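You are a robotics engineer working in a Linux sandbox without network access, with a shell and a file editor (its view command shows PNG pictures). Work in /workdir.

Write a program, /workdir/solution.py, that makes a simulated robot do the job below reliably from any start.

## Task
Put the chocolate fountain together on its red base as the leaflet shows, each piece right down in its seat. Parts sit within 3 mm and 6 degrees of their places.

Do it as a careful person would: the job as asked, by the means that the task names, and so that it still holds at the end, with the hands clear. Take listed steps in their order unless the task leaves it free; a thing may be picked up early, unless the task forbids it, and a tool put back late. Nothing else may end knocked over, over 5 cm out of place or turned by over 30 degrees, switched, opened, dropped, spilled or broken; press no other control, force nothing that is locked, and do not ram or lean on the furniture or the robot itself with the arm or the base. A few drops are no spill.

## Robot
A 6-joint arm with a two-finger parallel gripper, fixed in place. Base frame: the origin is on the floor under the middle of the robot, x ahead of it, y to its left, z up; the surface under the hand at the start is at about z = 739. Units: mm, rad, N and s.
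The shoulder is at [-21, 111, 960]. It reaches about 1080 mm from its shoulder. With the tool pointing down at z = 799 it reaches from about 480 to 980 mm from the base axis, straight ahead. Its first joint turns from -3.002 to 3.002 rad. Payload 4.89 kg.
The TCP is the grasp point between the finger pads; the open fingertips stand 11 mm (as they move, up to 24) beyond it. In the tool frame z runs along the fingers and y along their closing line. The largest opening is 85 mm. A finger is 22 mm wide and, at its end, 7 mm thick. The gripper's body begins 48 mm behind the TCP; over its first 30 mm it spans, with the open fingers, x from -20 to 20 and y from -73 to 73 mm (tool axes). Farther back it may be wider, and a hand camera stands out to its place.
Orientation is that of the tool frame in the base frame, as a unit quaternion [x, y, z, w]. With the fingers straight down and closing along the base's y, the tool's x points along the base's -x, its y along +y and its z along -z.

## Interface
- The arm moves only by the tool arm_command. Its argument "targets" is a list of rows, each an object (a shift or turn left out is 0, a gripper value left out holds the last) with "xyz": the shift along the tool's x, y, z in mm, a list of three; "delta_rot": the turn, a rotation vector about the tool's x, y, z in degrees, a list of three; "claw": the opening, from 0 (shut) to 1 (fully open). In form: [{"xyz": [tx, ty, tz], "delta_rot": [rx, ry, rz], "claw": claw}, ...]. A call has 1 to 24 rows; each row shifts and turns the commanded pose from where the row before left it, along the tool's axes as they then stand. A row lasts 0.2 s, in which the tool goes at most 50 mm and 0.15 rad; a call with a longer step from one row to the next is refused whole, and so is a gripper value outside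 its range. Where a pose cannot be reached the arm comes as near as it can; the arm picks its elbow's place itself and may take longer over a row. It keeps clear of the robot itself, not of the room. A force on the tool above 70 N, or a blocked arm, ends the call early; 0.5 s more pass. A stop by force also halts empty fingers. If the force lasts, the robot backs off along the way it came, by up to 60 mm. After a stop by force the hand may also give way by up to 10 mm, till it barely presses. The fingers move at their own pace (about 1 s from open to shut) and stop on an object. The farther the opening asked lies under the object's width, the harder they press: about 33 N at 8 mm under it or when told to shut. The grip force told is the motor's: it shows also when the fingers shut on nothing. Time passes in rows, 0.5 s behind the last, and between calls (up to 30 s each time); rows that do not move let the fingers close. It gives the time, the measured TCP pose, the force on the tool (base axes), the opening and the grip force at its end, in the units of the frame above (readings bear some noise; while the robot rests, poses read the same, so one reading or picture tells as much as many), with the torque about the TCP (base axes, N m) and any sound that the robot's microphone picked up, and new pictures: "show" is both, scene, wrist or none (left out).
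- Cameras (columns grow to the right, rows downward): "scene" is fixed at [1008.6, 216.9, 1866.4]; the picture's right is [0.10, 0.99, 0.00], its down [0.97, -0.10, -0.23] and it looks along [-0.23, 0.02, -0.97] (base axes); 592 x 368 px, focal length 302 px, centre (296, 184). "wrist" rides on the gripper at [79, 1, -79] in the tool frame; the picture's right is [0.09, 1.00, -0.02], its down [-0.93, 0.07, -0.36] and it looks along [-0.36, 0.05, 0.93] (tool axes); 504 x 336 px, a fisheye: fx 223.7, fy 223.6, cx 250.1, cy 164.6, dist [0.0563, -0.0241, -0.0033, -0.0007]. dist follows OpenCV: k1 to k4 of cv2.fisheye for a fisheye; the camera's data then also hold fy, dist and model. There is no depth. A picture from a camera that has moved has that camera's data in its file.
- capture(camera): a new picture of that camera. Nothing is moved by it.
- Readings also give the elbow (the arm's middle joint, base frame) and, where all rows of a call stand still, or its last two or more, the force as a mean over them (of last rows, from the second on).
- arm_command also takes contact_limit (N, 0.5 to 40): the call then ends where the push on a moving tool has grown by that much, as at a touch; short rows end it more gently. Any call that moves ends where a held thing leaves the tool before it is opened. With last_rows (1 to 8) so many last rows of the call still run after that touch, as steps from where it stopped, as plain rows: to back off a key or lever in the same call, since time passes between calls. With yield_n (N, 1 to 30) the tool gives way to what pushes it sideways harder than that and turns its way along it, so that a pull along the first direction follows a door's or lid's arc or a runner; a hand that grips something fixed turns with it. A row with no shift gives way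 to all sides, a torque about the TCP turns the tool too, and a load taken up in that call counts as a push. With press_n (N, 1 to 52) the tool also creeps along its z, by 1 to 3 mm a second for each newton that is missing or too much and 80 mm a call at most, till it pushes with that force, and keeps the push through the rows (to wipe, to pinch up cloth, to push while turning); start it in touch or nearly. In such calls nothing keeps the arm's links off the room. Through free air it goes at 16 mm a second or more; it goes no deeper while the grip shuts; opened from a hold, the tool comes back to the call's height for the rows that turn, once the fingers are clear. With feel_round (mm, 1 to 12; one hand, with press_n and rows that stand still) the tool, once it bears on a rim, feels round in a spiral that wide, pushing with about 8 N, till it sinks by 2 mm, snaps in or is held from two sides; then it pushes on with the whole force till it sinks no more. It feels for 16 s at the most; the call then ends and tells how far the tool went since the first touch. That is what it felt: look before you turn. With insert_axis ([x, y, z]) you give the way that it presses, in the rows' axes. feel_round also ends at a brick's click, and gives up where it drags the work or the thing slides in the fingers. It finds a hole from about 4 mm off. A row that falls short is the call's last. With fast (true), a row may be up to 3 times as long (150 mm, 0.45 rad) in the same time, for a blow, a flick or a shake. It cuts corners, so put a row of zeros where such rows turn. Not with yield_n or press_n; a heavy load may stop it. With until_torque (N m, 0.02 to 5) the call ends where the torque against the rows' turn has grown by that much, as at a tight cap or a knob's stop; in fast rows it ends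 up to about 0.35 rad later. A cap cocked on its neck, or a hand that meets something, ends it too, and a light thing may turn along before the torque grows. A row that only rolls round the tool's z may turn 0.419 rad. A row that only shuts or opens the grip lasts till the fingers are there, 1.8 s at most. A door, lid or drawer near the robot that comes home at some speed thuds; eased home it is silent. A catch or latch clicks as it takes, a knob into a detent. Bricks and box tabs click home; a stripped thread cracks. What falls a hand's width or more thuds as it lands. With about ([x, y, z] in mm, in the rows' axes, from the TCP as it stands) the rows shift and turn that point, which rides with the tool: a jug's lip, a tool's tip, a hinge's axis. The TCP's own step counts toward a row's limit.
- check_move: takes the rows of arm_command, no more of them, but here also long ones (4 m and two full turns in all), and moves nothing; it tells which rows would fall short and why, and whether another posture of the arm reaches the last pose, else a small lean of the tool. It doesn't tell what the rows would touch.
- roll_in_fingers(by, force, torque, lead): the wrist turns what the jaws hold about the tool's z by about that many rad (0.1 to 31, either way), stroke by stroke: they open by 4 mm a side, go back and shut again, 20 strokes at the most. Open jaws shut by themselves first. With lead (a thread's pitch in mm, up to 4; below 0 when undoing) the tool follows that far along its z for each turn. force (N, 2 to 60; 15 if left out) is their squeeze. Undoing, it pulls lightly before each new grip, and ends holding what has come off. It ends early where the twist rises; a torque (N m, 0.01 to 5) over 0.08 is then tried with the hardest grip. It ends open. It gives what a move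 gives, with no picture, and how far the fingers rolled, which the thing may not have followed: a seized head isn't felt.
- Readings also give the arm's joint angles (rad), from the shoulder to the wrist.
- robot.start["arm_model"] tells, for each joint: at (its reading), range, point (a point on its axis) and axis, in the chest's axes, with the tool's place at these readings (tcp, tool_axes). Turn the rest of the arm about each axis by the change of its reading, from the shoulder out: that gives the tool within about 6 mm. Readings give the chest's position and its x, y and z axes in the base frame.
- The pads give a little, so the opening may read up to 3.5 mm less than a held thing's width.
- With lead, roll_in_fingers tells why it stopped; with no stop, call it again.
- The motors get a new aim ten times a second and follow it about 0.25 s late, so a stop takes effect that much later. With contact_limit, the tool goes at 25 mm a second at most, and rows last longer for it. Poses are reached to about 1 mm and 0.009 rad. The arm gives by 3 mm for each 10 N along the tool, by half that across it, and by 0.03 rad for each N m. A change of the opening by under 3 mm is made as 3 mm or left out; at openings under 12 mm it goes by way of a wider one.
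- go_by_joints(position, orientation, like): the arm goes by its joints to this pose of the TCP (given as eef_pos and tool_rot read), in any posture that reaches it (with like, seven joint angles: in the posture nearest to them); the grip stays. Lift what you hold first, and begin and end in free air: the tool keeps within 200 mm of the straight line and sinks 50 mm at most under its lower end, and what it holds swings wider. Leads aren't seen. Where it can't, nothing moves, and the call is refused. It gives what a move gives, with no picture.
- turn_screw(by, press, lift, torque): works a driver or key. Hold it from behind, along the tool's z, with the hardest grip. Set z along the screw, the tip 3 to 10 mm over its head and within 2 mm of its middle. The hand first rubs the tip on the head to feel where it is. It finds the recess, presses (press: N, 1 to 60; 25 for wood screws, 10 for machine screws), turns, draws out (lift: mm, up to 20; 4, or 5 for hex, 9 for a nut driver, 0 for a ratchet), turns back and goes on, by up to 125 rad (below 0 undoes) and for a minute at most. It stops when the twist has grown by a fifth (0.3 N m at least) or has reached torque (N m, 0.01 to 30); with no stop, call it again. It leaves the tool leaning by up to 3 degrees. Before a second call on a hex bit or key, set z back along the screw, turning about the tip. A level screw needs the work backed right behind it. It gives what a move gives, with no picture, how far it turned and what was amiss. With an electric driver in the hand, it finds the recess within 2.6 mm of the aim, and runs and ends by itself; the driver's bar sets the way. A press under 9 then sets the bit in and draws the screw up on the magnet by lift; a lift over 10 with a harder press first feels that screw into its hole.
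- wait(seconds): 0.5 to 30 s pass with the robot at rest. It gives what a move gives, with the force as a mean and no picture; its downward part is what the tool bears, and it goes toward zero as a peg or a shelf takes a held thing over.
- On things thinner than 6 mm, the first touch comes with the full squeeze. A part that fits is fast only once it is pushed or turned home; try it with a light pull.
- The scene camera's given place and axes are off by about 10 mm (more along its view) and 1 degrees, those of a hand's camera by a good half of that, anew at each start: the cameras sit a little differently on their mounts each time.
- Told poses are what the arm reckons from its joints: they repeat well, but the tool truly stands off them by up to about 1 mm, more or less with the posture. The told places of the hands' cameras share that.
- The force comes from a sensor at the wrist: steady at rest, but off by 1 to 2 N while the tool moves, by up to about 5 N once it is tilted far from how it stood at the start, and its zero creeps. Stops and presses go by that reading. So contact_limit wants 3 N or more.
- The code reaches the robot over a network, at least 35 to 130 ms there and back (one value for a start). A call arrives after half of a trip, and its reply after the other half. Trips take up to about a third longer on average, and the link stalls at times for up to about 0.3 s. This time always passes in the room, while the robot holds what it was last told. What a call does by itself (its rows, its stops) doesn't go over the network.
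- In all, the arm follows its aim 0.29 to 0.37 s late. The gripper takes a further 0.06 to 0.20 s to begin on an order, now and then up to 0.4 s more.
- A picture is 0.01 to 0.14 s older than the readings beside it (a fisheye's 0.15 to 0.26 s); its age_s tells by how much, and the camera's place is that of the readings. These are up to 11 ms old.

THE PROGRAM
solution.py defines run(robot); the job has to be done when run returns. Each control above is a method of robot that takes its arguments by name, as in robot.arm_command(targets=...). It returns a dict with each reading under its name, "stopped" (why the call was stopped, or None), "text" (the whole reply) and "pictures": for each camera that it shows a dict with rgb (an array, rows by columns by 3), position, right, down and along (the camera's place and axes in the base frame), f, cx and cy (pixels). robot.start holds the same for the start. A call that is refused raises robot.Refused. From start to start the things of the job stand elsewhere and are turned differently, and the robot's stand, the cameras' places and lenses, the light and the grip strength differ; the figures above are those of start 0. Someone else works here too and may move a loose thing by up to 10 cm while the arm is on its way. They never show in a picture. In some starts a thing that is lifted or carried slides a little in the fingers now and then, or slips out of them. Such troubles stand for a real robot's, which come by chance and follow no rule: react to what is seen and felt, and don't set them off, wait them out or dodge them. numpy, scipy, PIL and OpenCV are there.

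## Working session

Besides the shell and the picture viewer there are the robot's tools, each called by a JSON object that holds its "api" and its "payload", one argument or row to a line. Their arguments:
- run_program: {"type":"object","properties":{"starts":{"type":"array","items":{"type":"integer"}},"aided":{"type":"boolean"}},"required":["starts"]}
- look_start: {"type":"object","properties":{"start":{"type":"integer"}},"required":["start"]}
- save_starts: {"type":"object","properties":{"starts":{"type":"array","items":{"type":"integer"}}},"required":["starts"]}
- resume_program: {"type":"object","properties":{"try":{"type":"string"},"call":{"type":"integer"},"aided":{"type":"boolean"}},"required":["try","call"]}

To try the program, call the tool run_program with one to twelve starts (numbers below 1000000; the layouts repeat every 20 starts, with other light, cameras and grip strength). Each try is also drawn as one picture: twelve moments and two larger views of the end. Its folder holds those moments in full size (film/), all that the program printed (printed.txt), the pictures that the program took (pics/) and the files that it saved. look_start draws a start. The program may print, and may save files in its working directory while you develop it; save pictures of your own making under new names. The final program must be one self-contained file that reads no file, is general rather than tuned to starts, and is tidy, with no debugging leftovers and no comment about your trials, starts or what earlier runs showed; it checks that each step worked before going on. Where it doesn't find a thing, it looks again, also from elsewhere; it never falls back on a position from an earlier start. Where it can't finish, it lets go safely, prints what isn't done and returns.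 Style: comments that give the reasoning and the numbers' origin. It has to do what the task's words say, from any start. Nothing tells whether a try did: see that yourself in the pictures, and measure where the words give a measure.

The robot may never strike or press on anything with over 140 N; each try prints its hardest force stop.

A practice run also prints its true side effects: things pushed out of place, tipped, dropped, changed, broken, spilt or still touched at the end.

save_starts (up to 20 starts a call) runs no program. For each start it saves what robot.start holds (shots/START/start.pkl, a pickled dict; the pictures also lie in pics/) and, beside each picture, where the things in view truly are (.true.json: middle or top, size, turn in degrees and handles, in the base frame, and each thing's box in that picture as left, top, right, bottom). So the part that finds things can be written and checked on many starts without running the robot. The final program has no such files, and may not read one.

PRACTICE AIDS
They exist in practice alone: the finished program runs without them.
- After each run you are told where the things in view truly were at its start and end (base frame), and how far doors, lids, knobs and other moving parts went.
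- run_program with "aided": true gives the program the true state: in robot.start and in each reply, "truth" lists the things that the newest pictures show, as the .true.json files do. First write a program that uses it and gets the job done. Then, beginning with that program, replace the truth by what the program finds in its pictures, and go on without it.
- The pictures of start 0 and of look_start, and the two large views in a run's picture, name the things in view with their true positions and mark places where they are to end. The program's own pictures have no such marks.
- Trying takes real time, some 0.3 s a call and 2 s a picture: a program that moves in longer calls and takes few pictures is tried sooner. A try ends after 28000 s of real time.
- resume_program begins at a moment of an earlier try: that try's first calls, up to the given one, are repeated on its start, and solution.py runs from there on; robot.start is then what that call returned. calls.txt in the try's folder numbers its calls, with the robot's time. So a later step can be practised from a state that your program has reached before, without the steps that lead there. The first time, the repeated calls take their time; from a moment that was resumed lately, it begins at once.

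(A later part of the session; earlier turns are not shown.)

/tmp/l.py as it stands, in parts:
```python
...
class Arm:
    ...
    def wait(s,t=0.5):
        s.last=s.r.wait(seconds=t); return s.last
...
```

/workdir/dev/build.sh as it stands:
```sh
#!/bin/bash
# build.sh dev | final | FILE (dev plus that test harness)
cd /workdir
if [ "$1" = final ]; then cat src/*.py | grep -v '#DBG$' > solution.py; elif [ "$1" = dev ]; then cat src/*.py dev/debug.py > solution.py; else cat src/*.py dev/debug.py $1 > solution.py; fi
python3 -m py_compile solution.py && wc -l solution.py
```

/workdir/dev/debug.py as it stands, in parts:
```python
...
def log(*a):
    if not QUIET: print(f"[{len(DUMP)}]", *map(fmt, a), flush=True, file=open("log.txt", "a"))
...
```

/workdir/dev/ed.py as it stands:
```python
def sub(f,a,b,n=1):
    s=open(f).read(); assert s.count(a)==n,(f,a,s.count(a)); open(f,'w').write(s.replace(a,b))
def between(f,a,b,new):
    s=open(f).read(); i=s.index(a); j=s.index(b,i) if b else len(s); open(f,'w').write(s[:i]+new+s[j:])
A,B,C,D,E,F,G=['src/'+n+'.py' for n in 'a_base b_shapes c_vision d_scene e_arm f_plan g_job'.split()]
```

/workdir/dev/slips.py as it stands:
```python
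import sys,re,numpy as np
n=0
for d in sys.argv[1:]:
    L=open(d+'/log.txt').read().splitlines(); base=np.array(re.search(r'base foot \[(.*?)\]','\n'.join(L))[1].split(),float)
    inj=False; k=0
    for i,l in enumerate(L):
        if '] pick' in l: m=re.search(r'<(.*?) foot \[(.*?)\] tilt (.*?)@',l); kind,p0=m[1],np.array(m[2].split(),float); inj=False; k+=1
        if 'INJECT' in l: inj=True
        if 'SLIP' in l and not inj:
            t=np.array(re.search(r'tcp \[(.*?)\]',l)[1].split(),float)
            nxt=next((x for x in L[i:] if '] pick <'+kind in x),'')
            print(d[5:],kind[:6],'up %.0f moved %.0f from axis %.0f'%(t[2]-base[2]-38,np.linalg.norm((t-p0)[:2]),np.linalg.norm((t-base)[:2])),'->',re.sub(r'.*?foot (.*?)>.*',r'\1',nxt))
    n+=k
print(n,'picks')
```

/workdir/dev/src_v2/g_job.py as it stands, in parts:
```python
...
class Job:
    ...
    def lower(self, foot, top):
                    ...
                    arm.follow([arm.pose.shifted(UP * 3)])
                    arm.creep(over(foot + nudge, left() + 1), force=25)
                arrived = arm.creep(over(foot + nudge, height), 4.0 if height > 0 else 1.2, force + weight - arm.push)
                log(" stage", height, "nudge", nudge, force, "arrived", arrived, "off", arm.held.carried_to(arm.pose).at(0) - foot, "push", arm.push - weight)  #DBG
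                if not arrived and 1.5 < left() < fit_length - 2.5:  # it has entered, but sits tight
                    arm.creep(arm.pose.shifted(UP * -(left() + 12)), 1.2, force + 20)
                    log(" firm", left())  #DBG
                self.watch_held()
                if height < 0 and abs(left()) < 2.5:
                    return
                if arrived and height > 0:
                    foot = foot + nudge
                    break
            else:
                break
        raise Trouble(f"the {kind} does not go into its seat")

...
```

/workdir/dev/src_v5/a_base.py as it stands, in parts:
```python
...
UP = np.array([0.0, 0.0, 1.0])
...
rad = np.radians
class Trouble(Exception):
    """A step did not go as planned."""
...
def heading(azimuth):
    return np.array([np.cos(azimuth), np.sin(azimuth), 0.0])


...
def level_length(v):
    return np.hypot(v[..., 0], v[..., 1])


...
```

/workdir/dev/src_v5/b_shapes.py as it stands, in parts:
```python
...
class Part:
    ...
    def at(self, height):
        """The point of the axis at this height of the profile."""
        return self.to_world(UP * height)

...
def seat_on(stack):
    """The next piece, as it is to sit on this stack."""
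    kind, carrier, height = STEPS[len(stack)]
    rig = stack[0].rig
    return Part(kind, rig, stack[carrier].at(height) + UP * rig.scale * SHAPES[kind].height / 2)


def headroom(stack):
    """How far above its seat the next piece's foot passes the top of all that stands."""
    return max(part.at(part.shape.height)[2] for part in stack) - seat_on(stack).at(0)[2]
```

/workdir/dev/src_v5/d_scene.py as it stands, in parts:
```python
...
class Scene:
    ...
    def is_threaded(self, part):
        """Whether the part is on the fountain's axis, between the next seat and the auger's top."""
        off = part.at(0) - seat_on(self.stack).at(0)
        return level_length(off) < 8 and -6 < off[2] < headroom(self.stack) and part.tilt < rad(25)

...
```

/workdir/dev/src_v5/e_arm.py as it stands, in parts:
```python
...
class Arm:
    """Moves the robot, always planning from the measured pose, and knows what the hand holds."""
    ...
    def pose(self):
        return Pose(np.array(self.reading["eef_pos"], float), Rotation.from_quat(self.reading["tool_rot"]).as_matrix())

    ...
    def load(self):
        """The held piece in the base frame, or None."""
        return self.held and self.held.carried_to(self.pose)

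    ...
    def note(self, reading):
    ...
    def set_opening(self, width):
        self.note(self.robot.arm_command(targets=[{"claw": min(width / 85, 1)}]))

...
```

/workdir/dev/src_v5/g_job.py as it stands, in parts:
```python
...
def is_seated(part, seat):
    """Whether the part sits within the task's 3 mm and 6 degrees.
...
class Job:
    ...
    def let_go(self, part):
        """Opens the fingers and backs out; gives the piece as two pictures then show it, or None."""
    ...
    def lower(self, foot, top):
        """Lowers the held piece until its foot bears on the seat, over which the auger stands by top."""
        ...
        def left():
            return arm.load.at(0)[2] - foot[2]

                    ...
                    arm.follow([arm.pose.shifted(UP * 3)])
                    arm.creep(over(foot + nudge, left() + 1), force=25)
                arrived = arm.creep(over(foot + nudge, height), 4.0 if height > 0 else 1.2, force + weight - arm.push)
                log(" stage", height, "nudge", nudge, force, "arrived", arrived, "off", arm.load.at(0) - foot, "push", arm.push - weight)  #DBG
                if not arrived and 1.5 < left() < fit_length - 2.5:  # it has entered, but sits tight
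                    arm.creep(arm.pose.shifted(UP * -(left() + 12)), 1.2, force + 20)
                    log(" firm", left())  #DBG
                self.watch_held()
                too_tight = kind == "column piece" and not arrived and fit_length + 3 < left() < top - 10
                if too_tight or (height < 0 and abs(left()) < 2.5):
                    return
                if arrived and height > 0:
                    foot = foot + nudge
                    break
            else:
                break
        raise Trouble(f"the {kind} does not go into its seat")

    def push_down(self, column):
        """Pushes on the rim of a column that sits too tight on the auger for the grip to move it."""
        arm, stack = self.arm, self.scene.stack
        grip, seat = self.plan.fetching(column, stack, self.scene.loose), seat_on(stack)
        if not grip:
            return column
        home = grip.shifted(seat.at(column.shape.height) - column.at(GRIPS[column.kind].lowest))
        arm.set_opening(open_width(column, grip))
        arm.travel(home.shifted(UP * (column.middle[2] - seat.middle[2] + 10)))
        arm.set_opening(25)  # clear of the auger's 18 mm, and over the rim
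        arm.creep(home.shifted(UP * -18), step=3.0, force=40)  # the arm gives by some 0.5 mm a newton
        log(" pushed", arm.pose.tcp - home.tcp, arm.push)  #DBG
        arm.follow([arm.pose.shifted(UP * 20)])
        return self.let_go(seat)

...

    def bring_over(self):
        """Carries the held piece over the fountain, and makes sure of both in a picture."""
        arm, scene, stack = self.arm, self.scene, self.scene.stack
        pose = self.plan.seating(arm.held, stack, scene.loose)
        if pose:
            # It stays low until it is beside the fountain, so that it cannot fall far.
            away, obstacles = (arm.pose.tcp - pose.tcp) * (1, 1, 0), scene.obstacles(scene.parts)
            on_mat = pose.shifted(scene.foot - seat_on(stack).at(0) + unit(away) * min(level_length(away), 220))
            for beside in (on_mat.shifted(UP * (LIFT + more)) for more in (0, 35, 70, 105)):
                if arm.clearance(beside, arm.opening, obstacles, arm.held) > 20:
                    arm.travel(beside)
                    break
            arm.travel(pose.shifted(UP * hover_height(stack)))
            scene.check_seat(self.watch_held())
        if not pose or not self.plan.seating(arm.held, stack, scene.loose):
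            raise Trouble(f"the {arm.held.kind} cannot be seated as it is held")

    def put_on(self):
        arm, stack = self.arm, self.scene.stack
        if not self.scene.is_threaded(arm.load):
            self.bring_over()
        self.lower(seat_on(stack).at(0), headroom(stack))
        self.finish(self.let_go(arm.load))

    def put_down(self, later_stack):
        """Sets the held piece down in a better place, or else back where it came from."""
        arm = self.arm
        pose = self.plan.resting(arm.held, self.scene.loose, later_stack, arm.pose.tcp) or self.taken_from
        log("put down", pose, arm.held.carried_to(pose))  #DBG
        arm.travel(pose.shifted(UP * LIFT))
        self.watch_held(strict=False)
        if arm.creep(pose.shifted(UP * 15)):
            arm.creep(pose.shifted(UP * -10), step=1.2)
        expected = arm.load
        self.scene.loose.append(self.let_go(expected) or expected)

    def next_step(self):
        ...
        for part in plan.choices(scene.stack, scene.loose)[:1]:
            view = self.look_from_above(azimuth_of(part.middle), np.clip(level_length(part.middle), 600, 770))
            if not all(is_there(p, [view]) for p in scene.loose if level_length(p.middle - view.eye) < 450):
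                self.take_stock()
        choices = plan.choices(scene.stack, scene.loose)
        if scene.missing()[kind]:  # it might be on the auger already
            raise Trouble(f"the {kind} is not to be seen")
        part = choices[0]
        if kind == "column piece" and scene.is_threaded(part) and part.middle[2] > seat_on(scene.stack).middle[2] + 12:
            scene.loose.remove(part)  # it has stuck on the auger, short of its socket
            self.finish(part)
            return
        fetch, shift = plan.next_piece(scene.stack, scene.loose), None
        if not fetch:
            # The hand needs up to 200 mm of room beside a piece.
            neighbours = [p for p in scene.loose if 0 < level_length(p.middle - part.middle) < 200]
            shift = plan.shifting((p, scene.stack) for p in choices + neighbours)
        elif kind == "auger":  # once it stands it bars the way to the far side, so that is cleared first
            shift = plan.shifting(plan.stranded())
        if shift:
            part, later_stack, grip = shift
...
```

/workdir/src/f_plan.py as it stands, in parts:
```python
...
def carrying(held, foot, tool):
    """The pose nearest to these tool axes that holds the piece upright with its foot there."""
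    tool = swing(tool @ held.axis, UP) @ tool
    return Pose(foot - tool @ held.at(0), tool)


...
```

```bash
cd /workdir && grep -h -B2 -A1 " pushed" runs/025_start10[245]/log.txt runs/020_start55/log.txt runs/025_start103/log.txt | grep -v stock | cut -c1-230
```

```text
[50]   held 0.77 d [ 0.13 -0.23  0.18] rot [ 0.03 -0.07 -0.03] <column piece foot [802.8  46.4 979.9] tilt 0.1@-137> w 36.50 F [2.19, -0.94, -1.79]
[52]   released <column piece foot [802.8  46.4 979.9] tilt 0.1@-137> -> 0.85 <column piece foot [804.   48.7 979.8] tilt 1.1@46>
[52]  pushed [-0.29 -1.7  -5.65] 31.50
[52]   stopped:  <tcp [796.3  48.9 894.8] lean 41 az -12> short [ 0.  -0.6 19. ] F [3.0, -2.2, -3.1]
--
[111]   stopped: row 17: the force on the tool changed b <tcp [ 799.2   42.8 1036.9] lean 43 az 34> short [ -1.06   1.14 -48.81] F [0.4, -1.0, 3.7]
[111]  pushed [ 0.79 -1.17 86.87] 3.70
[113]   released <column piece foot [805.1  47.8 884.5] tilt 0.0@0> -> 0.05 <column piece foot [809.4  46.  884.3] tilt 1.8@-152>
--
[122]   stopped: row 14: the force on the tool changed b <tcp [ 804.7   47.7 1041.9] lean 25 az 5> short [  0.11  -0.12 -61.42] F [0.3, -0.3, 3.5]
[122]  pushed [-0.39 -0.14 90.69] 3.50
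[124]   released <column piece foot [805.1  47.8 884.5] tilt 0.0@0> -> 0.22 <column piece foot [804.2  50.7 876.6] tilt 4.4@122>
--
[133]  pushed [ -0.55   0.23 -17.75] -0.90
[135]   released <column piece foot [805.1  47.8 884.5] tilt 0.0@0> -> -0.02 <column piece foot [808.4  44.4 882.6] tilt 3.2@154>
--
[87]   stopped: row 15: the force on the tool changed b <tcp [ 662.4 -124.4 1028.2] lean 47 az -11> short [ -0.43   0.65 -53.89] F [1.2, 0.9, 2.2]
[87]  pushed [  0.91  -0.99 137.31] 2.20
[89]   released <column piece foot [ 670.3 -125.4  826. ] tilt 0.0@0> -> 0.09 <column piece foot [ 675.6 -122.8  828.9] tilt 3.6@104>
--
[98]   stopped: row 21: the force on the tool changed b <tcp [ 670.9 -127.1 1006. ] lean 29 az -14> short [ -2.08   2.54 -36.14] F [0.8, 0.6, 2.7]
[98]  pushed [  2.05  -2.07 113.53] 2.70
[100]   released <column piece foot [ 670.3 -125.4  826. ] tilt 0.0@0> -> 0.19 <column piece foot [ 667.5 -124.7  817.6] tilt 4.5@-22>
--
[129]   stopped:  <tcp [ 662.2 -120.7  886.5] lean 54 az -26> short [ -2.98   0.02 -14.96] F [14.6, -1.7, 49.6]
[129]  pushed [ 2.98 -0.02 -3.04] 49.60
[129]   stopped:  <tcp [ 659.5 -120.9  888.1] lean 51 az -26> short [ 2.7  0.2 18.4] F [5.2, 0.2, 9.9]
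--
[188]   stopped:  <tcp [ 663.  -122.7  939.1] lean 45 az -26> short [ -1.3    1.22 -15.44] F [5.4, -4.5, 42.2]
[188]  pushed [ 1.3  -1.22 -2.56] 42.20
[188]   stopped:  <tcp [ 662.7 -121.1  941.2] lean 43 az -26> short [ 0.3 -1.6 17.9] F [2.5, -1.8, 7.5]
--
[247]  pushed [-0.14 -0.   -8.5 ] 43.30
[247]   stopped:  <tcp [ 661.4 -120.4  986.9] lean 41 az -26> short [-0.5  0.  17. ] F [2.4, 2.3, 8.2]
--
[78]   stopped: row 15: the force on the tool changed b <tcp [ 742.2  -99.4 1034.3] lean 45 az -23> short [  1.26  -0.71 -53.26] F [1.4, 1.8, 3.5]
[78]  pushed [ -1.5    0.87 139.03] 3.50
[80]   released <column piece foot [ 751.1 -103.7  829.7] tilt 0.0@0> -> 0.08 <column piece foot [ 751.8 -101.4  826.2] tilt 7.5@-92>
--
[91]   released <column piece foot [811.5 173.6 878.3] tilt 0.8@3> -> 0.65 <column piece foot [810.2 173.5 877.9] tilt 1.0@25>
[91]   stopped: row 13: the force on the tool changed b <tcp [803.9 172.6 942.4] lean 43 az -2> short [ -0.98   1.07 -58.82] F [0.9, 0.8, -0.2]
[91]  pushed [ 0.99 -1.12 49.76] -0.20
[93]   released <column piece foot [810.6 173.3 825.3] tilt 0.0@0> -> 0.39 <column piece foot [815.3 172.8 823.3] tilt 3.3@173>
--
[110]    there? <column piece foot [811.1 171.8 824.9] tilt 1.2@125> 0.45 1 [4.17 0.34 4.71]
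[110]   stopped: row 14: the force on the tool changed b <tcp [803.5 174.3 943.6] lean 45 az -2> short [ -1.18  -0.83 -60.31] F [1.3, 0.7, 2.5]
[110]  pushed [ 1.28  0.86 51.18] 2.50
[112]   released <column piece foot [810.6 173.3 825.3] tilt 0.0@0> -> 0.39 <column piece foot [815.1 173.3 823.1] tilt 2.8@174>
--
[129]    there? <column piece foot [811.1 171.8 824.9] tilt 1.2@125> 0.48 1 [3.16 0.83 0.64]
[129]   stopped: row 14: the force on the tool changed b <tcp [801.9 173.6 943.6] lean 46 az -2> short [ -0.28  -0.16 -60.49] F [1.3, 1.1, 1.7]
[129]  pushed [ 0.32  0.09 51.41] 1.70
[131]   released <column piece foot [810.6 173.3 825.3] tilt 0.0@0> -> 0.39 <column piece foot [815.2 173.3 823. ] tilt 2.7@174>
--
[49]   held 0.84 d [0.23 0.21 0.01] rot [-0.02  0.01  0.02] <column piece foot [ 804.3 -108.2  976.4] tilt 0.3@128> w 35.30 F [-2.29, -1.67, -0.37]
[51]   released <column piece foot [ 804.3 -108.2  976.4] tilt 0.3@128> -> 0.84 <column piece foot [ 805.1 -107.8  975.2] tilt 1.2@16>
[51]  pushed [-0.37 -1.22 -4.49] 33.50
[51]   stopped:  <tcp [ 798.4 -106.3  894.2] lean 41 az -23> short [-0.3  0.3 18.4] F [-2.4, -1.1, -0.9]
--
[110]   stopped:  <tcp [ 796.8 -105.7 1001.4] lean 43 az -8> short [  0.85  -1.24 -18.34] F [-2.1, -0.1, 32.4]
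[110]  pushed [-0.97  1.27 54.22] 32.40
[110]   stopped:  <tcp [ 797.8 -105.6 1004.7] lean 42 az -8> short [-1.  -0.1 16.7] F [-2.6, -1.8, 3.0]
--
[121]   stopped:  <tcp [ 796.1 -106.6  944.3] lean 43 az -23> short [  1.16   2.29 -15.05] F [-6.8, -4.7, 43.5]
[121]  pushed [-1.16 -2.29 -2.95] 43.50
[121]   stopped:  <tcp [ 796.5 -105.2  946.4] lean 41 az -23> short [-0.4 -1.4 17.9] F [-4.1, -0.7, 11.8]
--
[180]  pushed [ 0.23 -1.8  -3.2 ] 50.00
[180]   stopped: row 1: the held thing left the tool; th <tcp [ 797.1 -107.5  997.2] lean 42 az -8> short [-0.5 -0.6 17.3] F [-3.3, -1.7, 3.0]
```

```bash
cd /workdir && cat dev/ov.py | head -30; python3 dev/ov.py runs/025_start102 none 400 3 102 112 113 123 124 134
```

```text
# ov.py RUN kind size cols n n n ... : overlay of the stored part of that kind (last one), or 'all' / 'none'
exec(open('dev/common.py').read())
run,kind,size,cols=sys.argv[1:5]; ims=[]
for n in map(int,sys.argv[5:]):
    v=loadv(run,n)
    if kind=='none': im=cv2.resize(v.data['rgb'][:,:,::-1],None,fx=int(size)/504,fy=int(size)/504,interpolation=cv2.INTER_CUBIC)
    else: im=overlay(v,v.parts if kind=='all' else [p for p in v.parts if p.kind.startswith(kind)][-1:],int(size),kind!='all')
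    cv2.putText(im,str(n),(5,20),0,0.7,(0,0,255),2); ims.append(im)
mont(ims,int(cols),'dev/a.png')
```

View /workdir/dev/a.png

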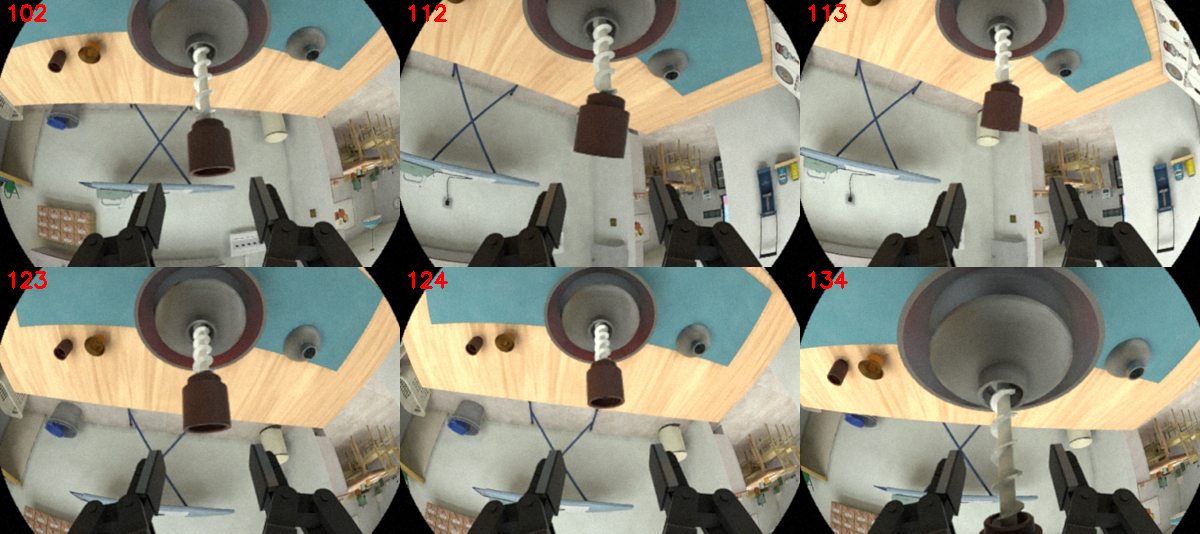

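```bash
cd /workdir && awk -F'[][]' '$2>=88 && $2<=101' runs/025_start105/log.txt | grep -v stock | cut -c1-210; python3 dev/ov.py runs/025_start105 none 320 4 90 92 93 94 95 96 97 98 99 100 106 107
```

```text
[88]    there? <auger foot [ 752.8 -104.3  820.2] tilt 0.7@175> 0.46 3 [-3.06  2.86  0.74]
[88] cand <column piece foot [ 874.8 -384.5  740.9] tilt 7.7@-65> 0.58 0
[88] cand <column piece foot [949.6  55.2 736.3] tilt 8.7@-49> 0.49 0
[88] cand <column piece foot [417.3 207.4 759. ] tilt 90.5@-55> 0.33 0
[88] cand <column piece foot [742.6 -96.  971.7] tilt 17.6@148> 0.73 0
[89] pick <column piece foot [742.6 -96.  971.7] tilt 17.6@148> <tcp [ 729.3  -83.  1005.8] lean 58 az -61> gap 24.11
[90]   seen <column piece foot [744.4 -97.3 972.4] tilt 24.1@146> 0.80
[91]   seen <column piece foot [744.5 -97.6 972.4] tilt 25.1@146> 0.81
[92]   seen <column piece foot [744.5 -97.6 972.5] tilt 25.0@146> 0.77
[93]   held 0.74 d [0.3  0.68 0.44] rot [-0.08  0.11  0.07] <column piece foot [745.2 -97.4 972.5] tilt 25.1@146> w 36.80 F [1.76, 2.9, 0.99]
[94]   held 0.73 d [-0.07  0.26  0.15] rot [-0.02  0.09  0.02] <column piece foot [ 744.7  -96.8 1042.7] tilt 24.8@147> w 36.80 F [1.8, 2.8, 0.16]
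[95]   held 0.77 d [-0.43 -0.11 -0.11] rot [ 0.01  0.04 -0.01] <column piece foot [ 751.8 -103.2 1025.6] tilt 0.2@-177> w 36.80 F [1.71, 0.73, -0.31]
[95]   fountain basin 0.62 [0.8  0.04 0.  ]
[95]   seen <basin foot [ 751.2 -103.7  812.2] tilt 0.1@-159> 0.62
[95]  stage 176.08 nudge [0. 0. 0.] 25 arrived True off [  0.07   0.35 176.83] push 0.20
[96]   held 0.77 d [ 0.15 -0.12  0.27] rot [ 0.01  0.04 -0.01] <column piece foot [ 751.2 -103.7 1006.2] tilt 0.1@-164> w 36.80 F [1.56, 0.49, -0.04]
[96]  stage 161.08 nudge [0. 0. 0.] 25 arrived True off [ -0.02  -0.06 160.76] push 0.30
[97]   held 0.79 d [-0.07 -0.02 -0.01] rot [-0.02 -0.02  0.01] <column piece foot [ 751.2 -103.8  990.3] tilt 0.4@2> w 36.80 F [1.71, 0.56, 0.06]
[97]   stopped: row 11: the force on the tool changed b <tcp [ 743.1 -103.   997.3] lean 42 az -8> short [ -0.54   0.06 -62.81] F [2.0, 0.5, 1.2]
[97]  stage 31.00 nudge [0. 0. 0.] 25 arrived False off [  0.39  -0.1  129.13] push 1.40
[98]   held 0.78 d [-0.14 -0.11 -0.02] rot [ 0.   -0.01 -0.  ] <column piece foot [ 751.6 -103.9  958.9] tilt 0.4@9> w 36.80 F [2.03, 0.48, 1.01]
[100]   released <column piece foot [ 751.6 -103.9  958.9] tilt 0.4@9> -> 0.04 <column piece foot [ 748.7 -100.9  957.9] tilt 1.2@-78>
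[100] TROUBLE the column piece is not right down in its seat
```

View /workdir/dev/a.png

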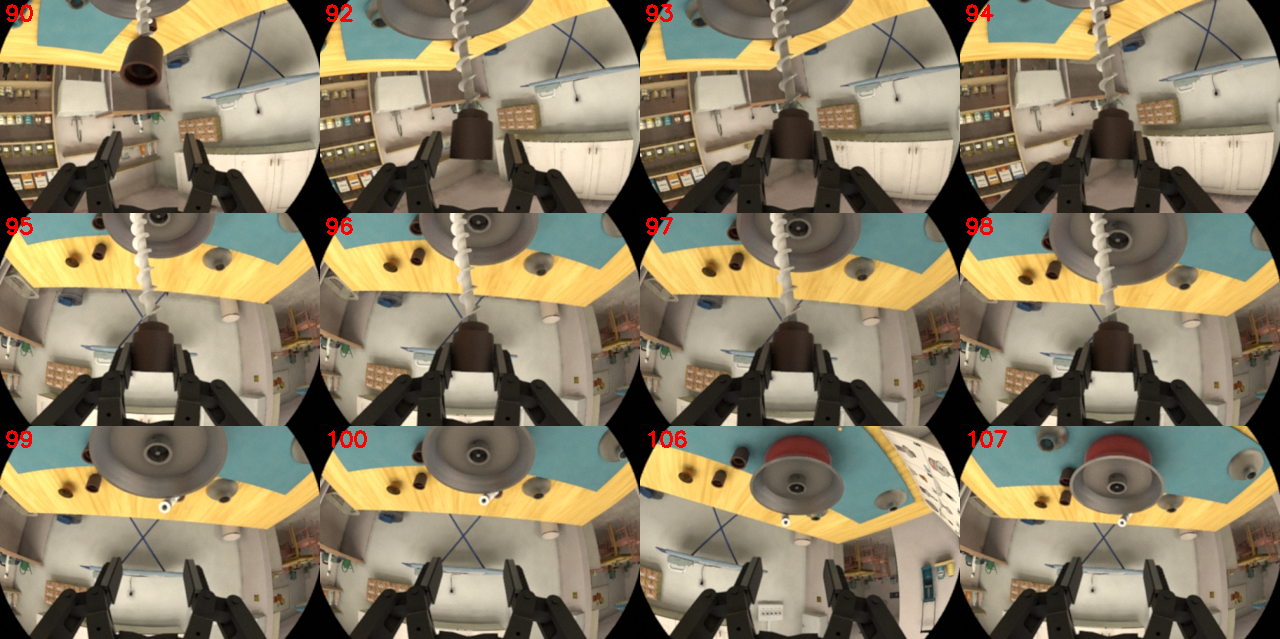

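```bash
cd /workdir && awk -F'[][]' '($2>=28 && $2<=39) || ($2>=92 && $2<=136) || ($2>=155 && $2<=160)' runs/025_start101/log.txt | grep -v "stock\|cand\|  seen" | cut -c1-180; python3 dev/ov.py runs/025_start101 none 320 4 84 94 95 102 103 130 133 157 158 159 165 166
```

```text
[28]   held 0.56 d [ 0.18  0.14 -0.19] rot [ 0.17  0.01 -0.16] <auger foot [579.9 118.9 749.9] tilt 0.4@41> w 18.70 F [0.53, 0.51, 1.03]
[29]   held 0.67 d [-3.39 -0.58 -7.51] rot [ 0.06  0.01 -0.05] <auger foot [577.3 118.7 828.2] tilt 0.5@47> w 18.70 F [0.09, 0.53, 0.21]
[30]   held 0.62 d [ 0.07 -0.29  0.08] rot [ 0.04  0.03 -0.04] <auger foot [754.5 207.1 921.5] tilt 0.4@83> w 18.70 F [-0.28, 0.21, 0.43]
[30]   fountain basin 0.61 [ 0.46 -0.42  0.  ]
[30]  stage 37 nudge [0. 0. 0.] 25 arrived True off [ 0.58  0.65 36.43] push 0.50
[31]   held 0.69 d [ 0.1  -0.05  0.  ] rot [-0.01  0.06  0.01] <auger foot [754.5 208.5 858.8] tilt 0.1@-79> w 18.70 F [-0.02, 0.56, 1.06]
[31]  stage 20 nudge [0. 0. 0.] 25 arrived True off [-0.18  0.58 20.46] push 0.10
[32]   held 0.70 d [0.05 0.24 0.02] rot [-0.02  0.03  0.02] <auger foot [753.7 208.7 842.9] tilt 0.2@-69> w 18.70 F [0.24, 0.52, 0.73]
[32]   stopped: row 7: the force on the tool changed by <tcp [748.6 206.5 959.9] lean 42 az 15> short [  0.43  -0.37 -23.21] F [0.2, 0.7, 1.8]
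[32]  stage -5 nudge [0. 0. 0.] 6 arrived False off [-0.56  0.71 18.21] push 1.10
[33]   held 0.67 d [-0.2  -0.06  0.11] rot [-0.02 -0.07  0.02] <auger foot [753.6 208.6 840.7] tilt 0.2@-89> w 18.40 F [0.25, 0.58, 1.47]
[33]   stopped: row 8: the force on the tool changed by <tcp [750.5 206.6 959.9] lean 42 az 15> short [ -0.08  -0.37 -23.25] F [0.7, 0.3, 1.6]
[33]  stage -5 nudge [1.5 0.  0. ] 6 arrived False off [ 1.86  0.32 18.26] push 0.90
[34]   held 0.67 d [ 0.21  0.09 -0.08] rot [ 0.03  0.09 -0.03] <auger foot [755.6 208.5 840.6] tilt 0.0@-162> w 18.40 F [0.39, 0.29, 1.65]
[34]   stopped: row 8: the force on the tool changed by <tcp [749.6 206.7 960.1] lean 42 az 15> short [  0.14   0.66 -23.38] F [0.6, 0.6, 2.1]
[34]  stage -5 nudge [0.75 1.3  0.  ] 6 arrived False off [ 0.78  0.69 18.39] push 1.40
[35]   held 0.66 d [ 0.04  0.16 -0.01] rot [-0.08  0.03  0.07] <auger foot [754.6 208.5 840.8] tilt 0.0@-179> w 18.40 F [0.43, 0.54, 1.59]
[35]   stopped: row 8: the force on the tool changed by <tcp [748.4 206.9 960. ] lean 42 az 15> short [ -0.2    0.5  -23.26] F [0.5, 0.7, 1.5]
[35]  stage -5 nudge [-0.75  1.3   0.  ] 6 arrived False off [-0.49  1.03 18.27] push 0.80
[36]   held 0.63 d [ 0.   -0.42  0.05] rot [ 0.06  0.   -0.05] <auger foot [753.5 208.5 840.6] tilt 0.0@-109> w 18.40 F [0.17, 0.56, 1.18]
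[36]   stopped: row 20: the force on the tool changed b <tcp [747.2 205.9 944.5] lean 42 az 15> short [ 0.15  0.43 -7.72] F [0.0, 0.3, 2.2]
[36]  stage -5 nudge [-1.5  0.   0. ] 6 arrived False off [-1.6  -0.6   2.72] push 1.50
[36]  firm 2.10
[37]   held 0.67 d [ 0.68  0.58 -0.19] rot [-0.13  0.24  0.12] <auger foot [753.  207.8 824.2] tilt 0.6@-167> w 18.40 F [-1.38, -1.79, 27.11]
[39]   released <auger foot [753.  207.8 824.2] tilt 0.6@-167> -> 0.61 <auger foot [753.2 207.8 823.5] tilt 0.4@-162>
[39] SEATED? auger [-0.81 -0.09  1.08] [-1.33 -0.26  1.08] 0.37 t 220.70
[92]    there? <medium tier foot [831.6 327.7 753.6] tilt 0.2@56> 0.47 3 [ 5.54 -1.35 -3.34]
[93]    there? <medium tier foot [831.6 327.7 753.6] tilt 0.2@56> 0.48 1 [ 4.38  0.61 -3.28]
[93]  pushed [-0.06  0.21 -7.15] 40.50
[93]   stopped:  <tcp [746.1 206.8 890.9] lean 41 az 17> short [ 0.1 -0.5 19.3] F [3.3, 0.3, 4.2]
[94]   stopped: row 2: the force on the tool changed by <tcp [746.8 206.8 890. ] lean 41 az 17> short [-28.39  -8.57  34.58] F [2.5, 0.3, 1.3]
[95]   released <column piece foot [754.  207.9 830.8] tilt 0.0@0> -> 0.41 <column piece foot [750.8 205.6 831.4] tilt 2.8@92>
[95] SEATED? column piece [-3.21 -2.35  0.62] [-3.24 -1.31  0.59] 2.83 t 491.20
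[96]    there? <large tier foot [603.6 415.  754.6] tilt 0.1@-64> 0.29 1 [ 0.61 -0.6   4.37]
[101]   fountain basin 0.60 [-0.51 -0.42  0.  ]
[104]    there? <large tier foot [603.6 415.  754.6] tilt 0.1@-64> 0.48 3 [-0.09  0.09  0.34]
[104]    there? <column piece foot [750.8 205.6 831.4] tilt 2.8@92> 0.18 3 [ 2.38  0.78 -2.28]
[104] pick <large tier foot [603.6 415.  754.6] tilt 0.1@-64> <tcp [604.6 407.  801.7] lean 42 az -263> gap 41.85
[105]   stopped: row 9: the force on the tool changed by <tcp [603.8 406.7 838.5] lean 42 az -263> short [ -0.01  -0.01 -11.47] F [-1.1, 0.0, 0.6]
[105] TROUBLE the hand touched something on its way to the large tier
[110]   fountain basin 0.69 [-0.4  -0.24  0.  ]
[113]    there? <medium tier foot [831.6 327.7 753.6] tilt 0.2@56> 0.44 3 [ 5.8  -0.47 -3.78]
[113]    there? <column piece foot [750.8 205.6 831.4] tilt 2.8@92> 0.20 3 [ 2.78  0.97 -3.2 ]
[114]    there? <medium tier foot [831.6 327.7 753.6] tilt 0.2@56> 0.43 1 [ 1.66  0.64 -2.68]
[114] pick <large tier foot [602.9 414.7 754.9] tilt 0.1@-164> <tcp [601.7 422.6 802. ] lean 42 az -83> gap 37.61
[115] TROUBLE the large tier does not lie as it was seen before
[120]   fountain basin 0.70 [-0.55 -0.44  0.  ]
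[123]    there? <column piece foot [750.8 205.6 831.4] tilt 2.8@92> 0.18 3 [ 2.63  0.91 -2.79]
[124]    there? <medium tier foot [831.6 327.7 753.6] tilt 0.2@56> 0.48 1 [2.81 3.32 0.59]
[124]    there? <large tier foot [608.7 404.5 754.3] tilt 0.2@9> 0.48 1 [ 1.38  0.47 -1.32]
[124] pick <large tier foot [608.7 404.5 754.3] tilt 0.2@9> <tcp [612.1 411.8 801.4] lean 42 az -114> gap 60
[128]   held 0.57 d [0.14 0.62 0.26] rot [-0.12  0.27  0.11] <large tier foot [609.1 403.8 754.5] tilt 0.1@3> w 37.30 F [1.43, -0.23, 0.12]
[129]   held 0.65 d [ 0.61  0.25 -0.49] rot [-0.06 -0.02  0.05] <large tier foot [609.8 403.9 823.6] tilt 0.6@-129> w 37.30 F [1.19, -0.44, -2.12]
[130]   held 0.66 d [-0.42 -0.03  0.22] rot [ 0.02  0.24 -0.02] <large tier foot [ 752.1  207.6 1033.8] tilt 0.3@42> w 37.30 F [-0.2, 0.3, -0.44]
[130]   fountain basin 0.67 [-0.06 -0.18  0.  ]
[130]  stage 156.92 nudge [0. 0. 0.] 25 arrived True off [ -0.47  -0.4  156.59] push 0.50
[131]   held 0.67 d [ 0.09 -0.18  0.23] rot [ 0.    0.02 -0.  ] <large tier foot [ 752.7  206.7 1012.2] tilt 0.3@41> w 37.30 F [0.0, 0.25, 0.12]
[131]  stage 141.92 nudge [0. 0. 0.] 25 arrived True off [  0.17   0.65 142.06] push 0.30
[132]   held 0.66 d [-0.    0.06 -0.01] rot [ 0.01  0.02 -0.01] <large tier foot [753.2 207.7 997.9] tilt 0.3@40> w 37.30 F [-0.11, 0.2, -0.13]
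[132]  stage 31.00 nudge [0. 0. 0.] 25 arrived True off [-0.6   0.55 30.74] push 0.30
[133]   held 0.70 d [-0.07  0.33 -0.29] rot [-0.01 -0.02  0.01] <large tier foot [752.2 208.  886.6] tilt 0.2@-106> w 37.30 F [-0.17, 0.16, 0.01]
[133]  stage 14.00 nudge [0. 0. 0.] 25 arrived True off [ 0.32 -0.18 13.66] push 0.30
[134]   held 0.70 d [ 0.13 -0.55 -0.19] rot [ 0.06  0.   -0.05] <large tier foot [753.3 206.3 869.2] tilt 0.4@89> w 37.30 F [-0.18, 0.12, 0.01]
[134]  stage -5 nudge [0. 0. 0.] 6.50 arrived True off [ 0.59 -0.58 -5.37] push 0.30
[135]   held 0.65 d [-0.14  0.03  0.07] rot [-0.03  0.04  0.03] <large tier foot [753.8 206.6 850.5] tilt 0.2@-48> w 37.30 F [-0.22, 0.32, -0.12]
[135]  stage -5 nudge [1.5 0.  0. ] 6.50 arrived True off [ 1.66  0.26 -4.76] push 0.00
[136]   held 0.66 d [-0.05  0.24  0.15] rot [-0.07  0.01  0.06] <large tier foot [754.9 207.7 851.2] tilt 0.5@-165> w 37.30 F [-0.15, 0.07, -0.26]
[136]  stage -5 nudge [0.75 1.3  0.  ] 6.50 arrived True off [ 0.9   0.76 -5.31] push -0.20
[155]   held 0.64 d [-0.22 -0.06  0.1 ] rot [-0.02  0.12  0.02] <large tier foot [751.7 204.3 850.7] tilt 0.2@-50> w 37.30 F [-0.41, 0.21, -0.22]
[155]  stage -5 nudge [ 0.52 -2.95  0.  ] 26.50 arrived True off [ 0.46 -2.86 -4.88] push 0.10
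[156]   held 0.65 d [ 0.45  0.08 -0.03] rot [ 0.02 -0.13 -0.01] <large tier foot [753.1 204.3 850.6] tilt 0.3@-59> w 37.30 F [-0.03, 0.19, -0.16]
[156]  stage -5 nudge [ 2.3  -1.93  0.  ] 26.50 arrived True off [ 1.55 -2.1  -4.89] push 0.20
[157]   held 0.64 d [-0.37  0.12 -0.25] rot [-0.05  0.11  0.04] <large tier foot [754.6 205.2 851.4] tilt 0.4@25> w 37.30 F [-0.2, 0.15, -0.35]
[157] TROUBLE the large tier does not go into its seat
[159]   released <large tier foot [754.6 205.2 851.4] tilt 0.4@25> -> 0.32 <large tier foot [752.4 207.5 855.5] tilt 0.9@42>
```

View /workdir/dev/a.png

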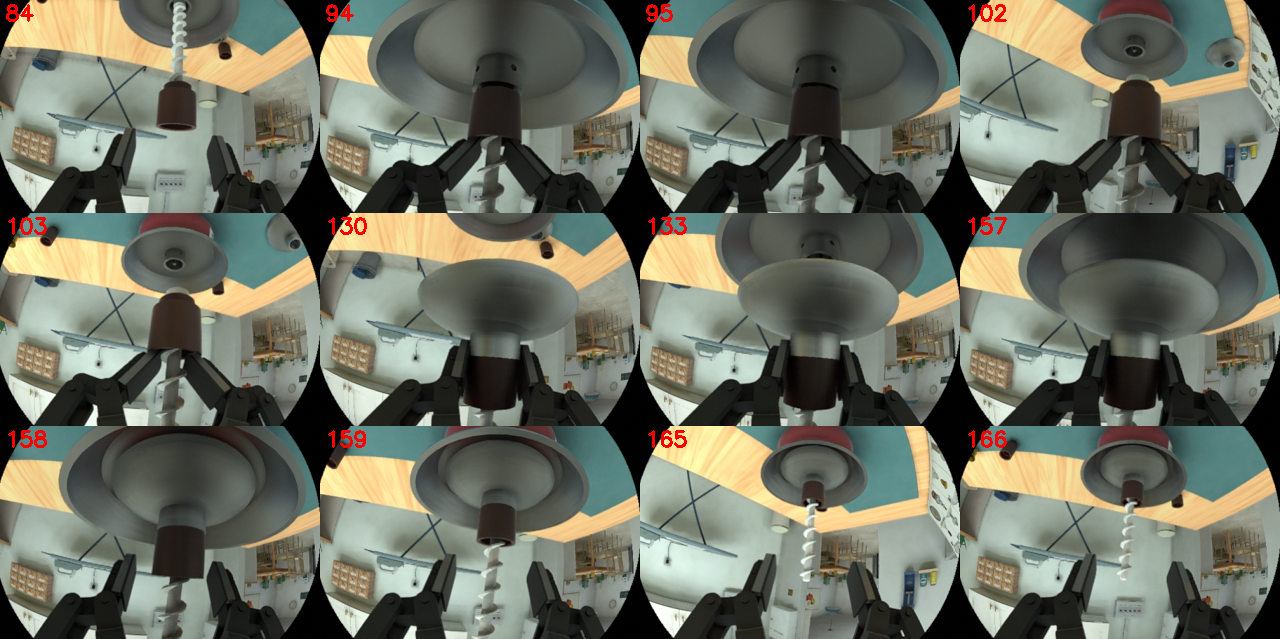

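```bash
cd /workdir && grep -h -B14 " pushed" runs/020_start46/log.txt runs/020_start57/log.txt | grep -v "stock\|cand\|there" | cut -c1-200; echo; grep -h "stage" runs/02[0-4]*/log.txt | grep -v "stage -5" | grep False | cut -c1-150 | head -40; echo; grep -h "stage 31" runs/02[0-4]*/log.txt | awk '{print int($NF/2)*2}' | sort -n | uniq -c | tr '\n' ';'; python3 dev/slips.py runs/02[0124]* runs/025* 2>&1 | tail -30 | cut -c1-200
```

```text
[51]   held 0.75 d [-0.02  0.05 -0.02] rot [ 0.    0.17 -0.  ] <column piece foot [878.5 413.  816.2] tilt 0.8@31> w 36.10 F [0.3, -1.12, -2.48]
[52]   held 0.77 d [0.09 0.17 0.1 ] rot [-0.    0.13  0.  ] <column piece foot [ 818.6  103.8 1013.4] tilt 0.4@-80> w 36.10 F [0.01, -1.21, -1.58]
[52]  stage 175.10 nudge [0. 0. 0.] 25 arrived True off [ -0.21  -0.07 174.57] push 0.10
[53]   held 0.76 d [ 0.12 -0.04  0.02] rot [ 0.01  0.1  -0.01] <column piece foot [818.6 104.4 994.5] tilt 0.3@115> w 36.10 F [0.58, -1.21, -1.49]
[53]  stage 160.10 nudge [0. 0. 0.] 25 arrived True off [ -0.08  -0.12 160.47] push -0.10
[54]   held 0.75 d [-0.14 -0.05 -0.04] rot [ 0.02  0.08 -0.02] <column piece foot [818.8 104.4 980.5] tilt 0.3@99> w 36.10 F [0.14, -0.94, -1.58]
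[54]  stage 31 nudge [0. 0. 0.] 25 arrived True off [-0.54 -0.   31.54] push 12.50
[55]   held 0.66 d [-0.58  0.21 -0.2 ] rot [-0.03 -0.04  0.02] <column piece foot [818.5 104.7 851.8] tilt 0.3@-175> w 35.70 F [1.67, -1.75, 10.9]
[55]  stage 14 nudge [0. 0. 0.] 25 arrived True off [-0.09  0.47 13.99] push 12.50
[56]   held 0.57 d [-1.07 -0.27  0.29] rot [-0.05 -4.42  0.06] <column piece foot [819.8 104.9 834.4] tilt 4.2@-167> w 35.70 F [-0.41, -0.91, 10.92]
[56]   stopped: row 21: the force on the tool changed b <tcp [811.3 103.6 857.3] lean 39 az 8> short [ 0.01 -0.2  -5.04] F [0.2, -0.4, 1.8]
[56]  stage -5 nudge [0. 0. 0.] 18.40 arrived False off [0.42 0.28 0.13] push 3.30
[57]   held 0.68 d [ 3.97  0.31 -0.27] rot [-0.91  6.98  0.69] <column piece foot [815.9 104.7 818. ] tilt 7.0@-2> w 35.70 F [3.24, -0.91, 1.63]
[59]   released <column piece foot [815.9 104.7 818. ] tilt 7.0@-2> -> 0.56 <column piece foot [817.  104.8 817.9] tilt 6.1@7>
[59]  pushed [ 0.39  0.36 -3.63] 30.40
--
[89]   seen <column piece foot [810.8  86.4 757.7] tilt 0.2@136> 0.80
[90]   seen <column piece foot [810.8  86.3 757.8] tilt 0.3@125> 0.79
[91]   held 0.74 d [-0.17  0.84 -0.09] rot [-0.02  0.09  0.01] <column piece foot [809.9  86.5 757.9] tilt 0.5@98> w 37.60 F [-2.06, -0.24, 0.85]
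[92]   held 0.70 d [0.21 0.23 0.32] rot [ 0.05  0.06 -0.05] <column piece foot [809.8  86.5 827.2] tilt 0.6@101> w 37.60 F [-1.51, -0.22, -0.77]
[93]   held 0.76 d [1.84 0.26 1.81] rot [ 0.11 -1.65 -0.11] <column piece foot [ 812.9  233.8 1034.4] tilt 1.2@-168> w 36.80 F [-1.47, -0.97, 0.33]
[93]  stage 130.38 nudge [0. 0. 0.] 25 arrived True off [  0.03  -0.36 130.27] push 0.80
[94]   held 0.75 d [-0.05  0.03 -0.  ] rot [ 0.   -0.01 -0.  ] <column piece foot [ 812.7  233.7 1017.9] tilt 0.4@154> w 36.80 F [-1.2, -0.79, 1.13]
[94]  stage 115.38 nudge [0. 0. 0.] 25 arrived True off [  0.2   -0.02 114.63] push 0.80
[95]   held 0.74 d [ 0.03 -0.06 -0.03] rot [ 0.   -0.03 -0.  ] <column piece foot [ 812.8  233.8 1002.2] tilt 0.2@5> w 36.80 F [-0.91, -0.38, 1.14]
[95]   stopped: row 9: the force on the tool changed by <tcp [ 806.5  231.6 1027.4] lean 41 az 16> short [ -0.33  -0.36 -67.37] F [-0.9, -0.2, -1.5]
[95]  stage 31 nudge [0. 0. 0.] 25 arrived False off [ 0.6   0.4  98.42] push -1.90
[96]   held 0.76 d [-0.01  0.04 -0.05] rot [ 0.   -0.03 -0.  ] <column piece foot [813.2 234.5 987.7] tilt 0.2@-95> w 36.80 F [-0.81, -0.24, -1.66]
[98]   released <column piece foot [813.2 234.5 987.7] tilt 0.2@-95> -> 0.63 <column piece foot [807.4 232.4 982.3] tilt 1.4@14>
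[98]   stopped:  <tcp [804.7 232.8 952.7] lean 42 az 18> short [  0.71  -1.07 -15.83] F [-0.1, 1.2, 42.7]
[98]  pushed [-0.71  1.07 -2.17] 42.70

[72]  stage 31 nudge [0. 0. 0.] 25 arrived False off [-0.14 -0.32 95.53] push -1.70
[88]  stage 14 nudge [0. 0. 0.] 25 arrived False off [-5.07 -0.74 49.69] push 1.20
[95]  stage 31 nudge [0. 0. 0.] 25 arrived False off [ 0.6   0.4  98.42] push -1.90
[53]  stage 31.00 nudge [0. 0. 0.] 25 arrived False off [  0.44   0.5  150.88] push 0.30
[72]  stage 31.00 nudge [0. 0. 0.] 25 arrived False off [ 1.17 -0.44 94.09] push -0.70

    170 0;      1 2;     12 8;     13 10;     18 12;     16 14;     26 16;     15 18;      2 20;      1 22;      1 24;021_start70 basin up -1 moved 7 from axis 347 -> [ 654.7 -170.8  775.6] tilt 1.4@28
021_start70 basin up 10 moved 5 from axis 331 -> [ 655.8 -172.1  776.4] tilt 1.6@40
021_start70 basin up -1 moved 6 from axis 328 -> [ 642.3 -181.8  774. ] tilt 1.6@26
021_start70 basin up -4 moved 5 from axis 345 -> [ 643.3 -182.2  775.7] tilt 1.5@19
021_start70 basin up -1 moved 6 from axis 339 -> [ 628.8 -183.2  777. ] tilt 1.4@32
021_start70 basin up -3 moved 5 from axis 347 -> [ 628.7 -183.5  774.5] tilt 1.6@25
021_start70 basin up -4 moved 5 from axis 343 -> [ 616.4 -191.7  777. ] tilt 1.4@21
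021_start70 basin up -3 moved 6 from axis 361 -> [ 616.8 -192.4  774.6] tilt 1.6@30
021_start70 basin up -7 moved 6 from axis 354 -> [ 616.5 -192.7  776.5] tilt 1.5@21
021_start70 basin up -3 moved 7 from axis 364 -> [ 616.8 -192.6  777. ] tilt 1.6@25
021_start70 basin up -3 moved 8 from axis 352 -> [ 616.5 -192.9  774.6] tilt 1.5@29
021_start70 basin up -4 moved 5 from axis 365 -> [ 615.8 -192.3  776.2] tilt 1.7@22
021_start70 basin up -5 moved 6 from axis 355 -> [ 616.1 -192.9  777.2] tilt 1.4@28
021_start70 basin up -3 moved 7 from axis 366 -> [ 616.  -192.9  774.8] tilt 1.7@23
021_start70 basin up -5 moved 2 from axis 359 -> [ 616.3 -192.8  774.8] tilt 1.6@27
021_start70 basin up -2 moved 6 from axis 363 -> [ 609.3 -197.6  776.5] tilt 1.8@25
021_start70 basin up -4 moved 6 from axis 364 -> [ 610.1 -198.2  777.5] tilt 1.3@17
021_start70 basin up -4 moved 3 from axis 363 -> [ 608.2 -199.2  774.7] tilt 1.8@12
021_start70 basin up -3 moved 2 from axis 366 -> [ 608.2 -199.4  776.2] tilt 1.6@26
021_start70 basin up -5 moved 2 from axis 369 -> [ 607.2 -199.1  777. ] tilt 1.4@27
021_start70 basin up 99 moved 147 from axis 221 -> [646.3 -57.3 802.4] tilt 22.4@-122
021_start70 basin up 27 moved 10 from axis 229 -> 
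022_start72 medium up 165 moved 15 from axis 215 -> [653.3 648.9 759.8] tilt 0.5@30
022_start75 medium up 35 moved 8 from axis 265 -> [824.9 438.6 746.3] tilt 0.9@96
022_start88 basin up 67 moved 5 from axis 368 -> [ 616.9 -222.9  743.7] tilt 0.8@91
024_start92 medium up 76 moved 8 from axis 230 -> [655.3 653.  759.3] tilt 0.6@97
024_start92 small  up 35 moved 9 from axis 227 -> [616.2 209.8 760.4] tilt 1.6@144
024_start96 column up 66 moved 95 from axis 274 -> [ 707.9 -117.   753.5] tilt 0.7@96
025_start100 crown up 68 moved 8 from axis 214 -> [892.7 -12.4 751.7] tilt 66.2@136
410 picks
```

```bash
cd /workdir && python3 - <<'P'
exec(open('dev/ed.py').read())
between(G,"    def push_down(self, column):","    def bring_over(self):","")
sub(G,"""                too_tight = kind == "column piece" and not arrived and fit_length + 3 < left() < top - 10
                if too_tight or (height < 0 and abs(left()) < 2.5):
""","""                if height < 0 and abs(left()) < 2.5:
""")
between(G,"    def put_on(self):","    def put_down(self",'''    def put_on(self):
        """Seats the held piece, and adds it to the stack once it is seen to sit right."""
        arm, scene = self.arm, self.scene
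        if scene.is_threaded(arm.load):  # it has only to be set straight
            on_axis = np.r_[seat_on(scene.stack).middle[:2], arm.load.at(0)[2]]
            arm.creep(carrying(arm.held, on_axis, arm.pose.tool), force=25)
        else:
            self.bring_over()
        seat = seat_on(scene.stack)
        self.lower(seat.at(0), headroom(scene.stack))
        part = self.let_go(arm.load)
        if part: log("SEATED?", part.kind, part.at(0) - seat.at(0), part.middle - seat.middle, np.degrees(part.tilt), "t", self.arm.reading["time"])  #DBG
        if not part or not is_seated(part, seat):
            scene.loose += [part] if part else []
            raise Trouble(f"the {seat.kind} is not right down in its seat")
        scene.stack.append(part)

''')
between(G,"""        if kind == "column piece" and scene.is_threaded(part) and part.middle[2]""","        fetch, shift = plan.next_piece","")
sub(D,"""        off = part.at(0) - seat_on(self.stack).at(0)
        return level_length(off) < 8 and -6 < off[2] < headroom(self.stack) and part.tilt < rad(25)""",
"""        off = part.at(0) - seat_on(self.stack).at(0)  # on the auger's thin tip a piece may hang askew
        return level_length(off) < 14 and -6 < off[2] < headroom(self.stack) and part.tilt < rad(35)""")
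P
cat > dev/tight.py <<'P'

# dev only: pieces are let go over the auger, once each
_creep = Arm.creep
LET = dict(done=set(), rng=None)
def creep(self, goal, step=5.0, force=5.0):
    sc = self.scene; k = len(sc.stack)
    if self.held and k > 2 and k not in LET['done'] and level_length(self.load.middle - sc.foot) < 10 and step == 4.0:
        if LET['rng'] is None: LET['rng'] = np.random.default_rng(int(abs(sc.rig.mount[3]) * 1e6))
        rng = LET['rng']; LET['done'].add(k)
        if self.held.kind == "column piece" or rng.uniform() < 0.35:
            h = rng.choice([-30, 3, 12, 25]) if headroom(sc.stack) > 45 else rng.choice([3, 12, 25])
            foot = seat_on(sc.stack).at(0) + UP * (headroom(sc.stack) + h) + (h > 0) * heading(rng.uniform(0, 7)) * rng.uniform(0, 3)
            _creep(self, carrying(self.held, foot, self.pose.tool), 4.0, 25)
            log("INJECT", h, self.load)
            self.held = None
            self.set_opening(self.opening + 6)
            self.note(self.robot.wait(seconds=1.0))
            raise Trouble("it slipped (injected)")
    return _creep(self, goal, step, force)
Arm.creep = creep
P
sed -n '/def next_step/,/def withdraw/p' src/g_job.py; dev/build.sh dev/tight.py
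```

```text
    def next_step(self):
        """Seats the next piece, or moves one that is out of the hand's way to where it is not."""
        scene, plan = self.scene, self.plan
        kind = STEPS[len(scene.stack)][0]
        for part in plan.choices(scene.stack, scene.loose)[:1]:
            view = self.look_from_above(azimuth_of(part.middle), np.clip(level_length(part.middle), 600, 770))
            if not all(is_there(p, [view]) for p in scene.loose if level_length(p.middle - view.eye) < 450):
                self.take_stock()
        choices = plan.choices(scene.stack, scene.loose)
        if scene.missing()[kind]:  # it might be on the auger already
            raise Trouble(f"the {kind} is not to be seen")
        part = choices[0]
        fetch, shift = plan.next_piece(scene.stack, scene.loose), None
        if not fetch:
            # The hand needs up to 200 mm of room beside a piece.
            neighbours = [p for p in scene.loose if 0 < level_length(p.middle - part.middle) < 200]
            shift = plan.shifting((p, scene.stack) for p in choices + neighbours)
        elif kind == "auger":  # once it stands it bars the way to the far side, so that is cleared first
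            shift = plan.shifting(plan.stranded())
        if shift:
            part, later_stack, grip = shift
            self.pick_up(part, grip, strict=False)
            self.put_down(later_stack)
        elif fetch:
            self.pick_up(*fetch)
            self.put_on()
        else:
            self.close_ups = self.circle(part.middle + UP * 150)  # perhaps it lies otherwise than it seemed
            scene.loose.remove(part)
            raise Trouble(f"the hand cannot get at the {kind}")

    def withdraw(self):
1606 solution.py
```

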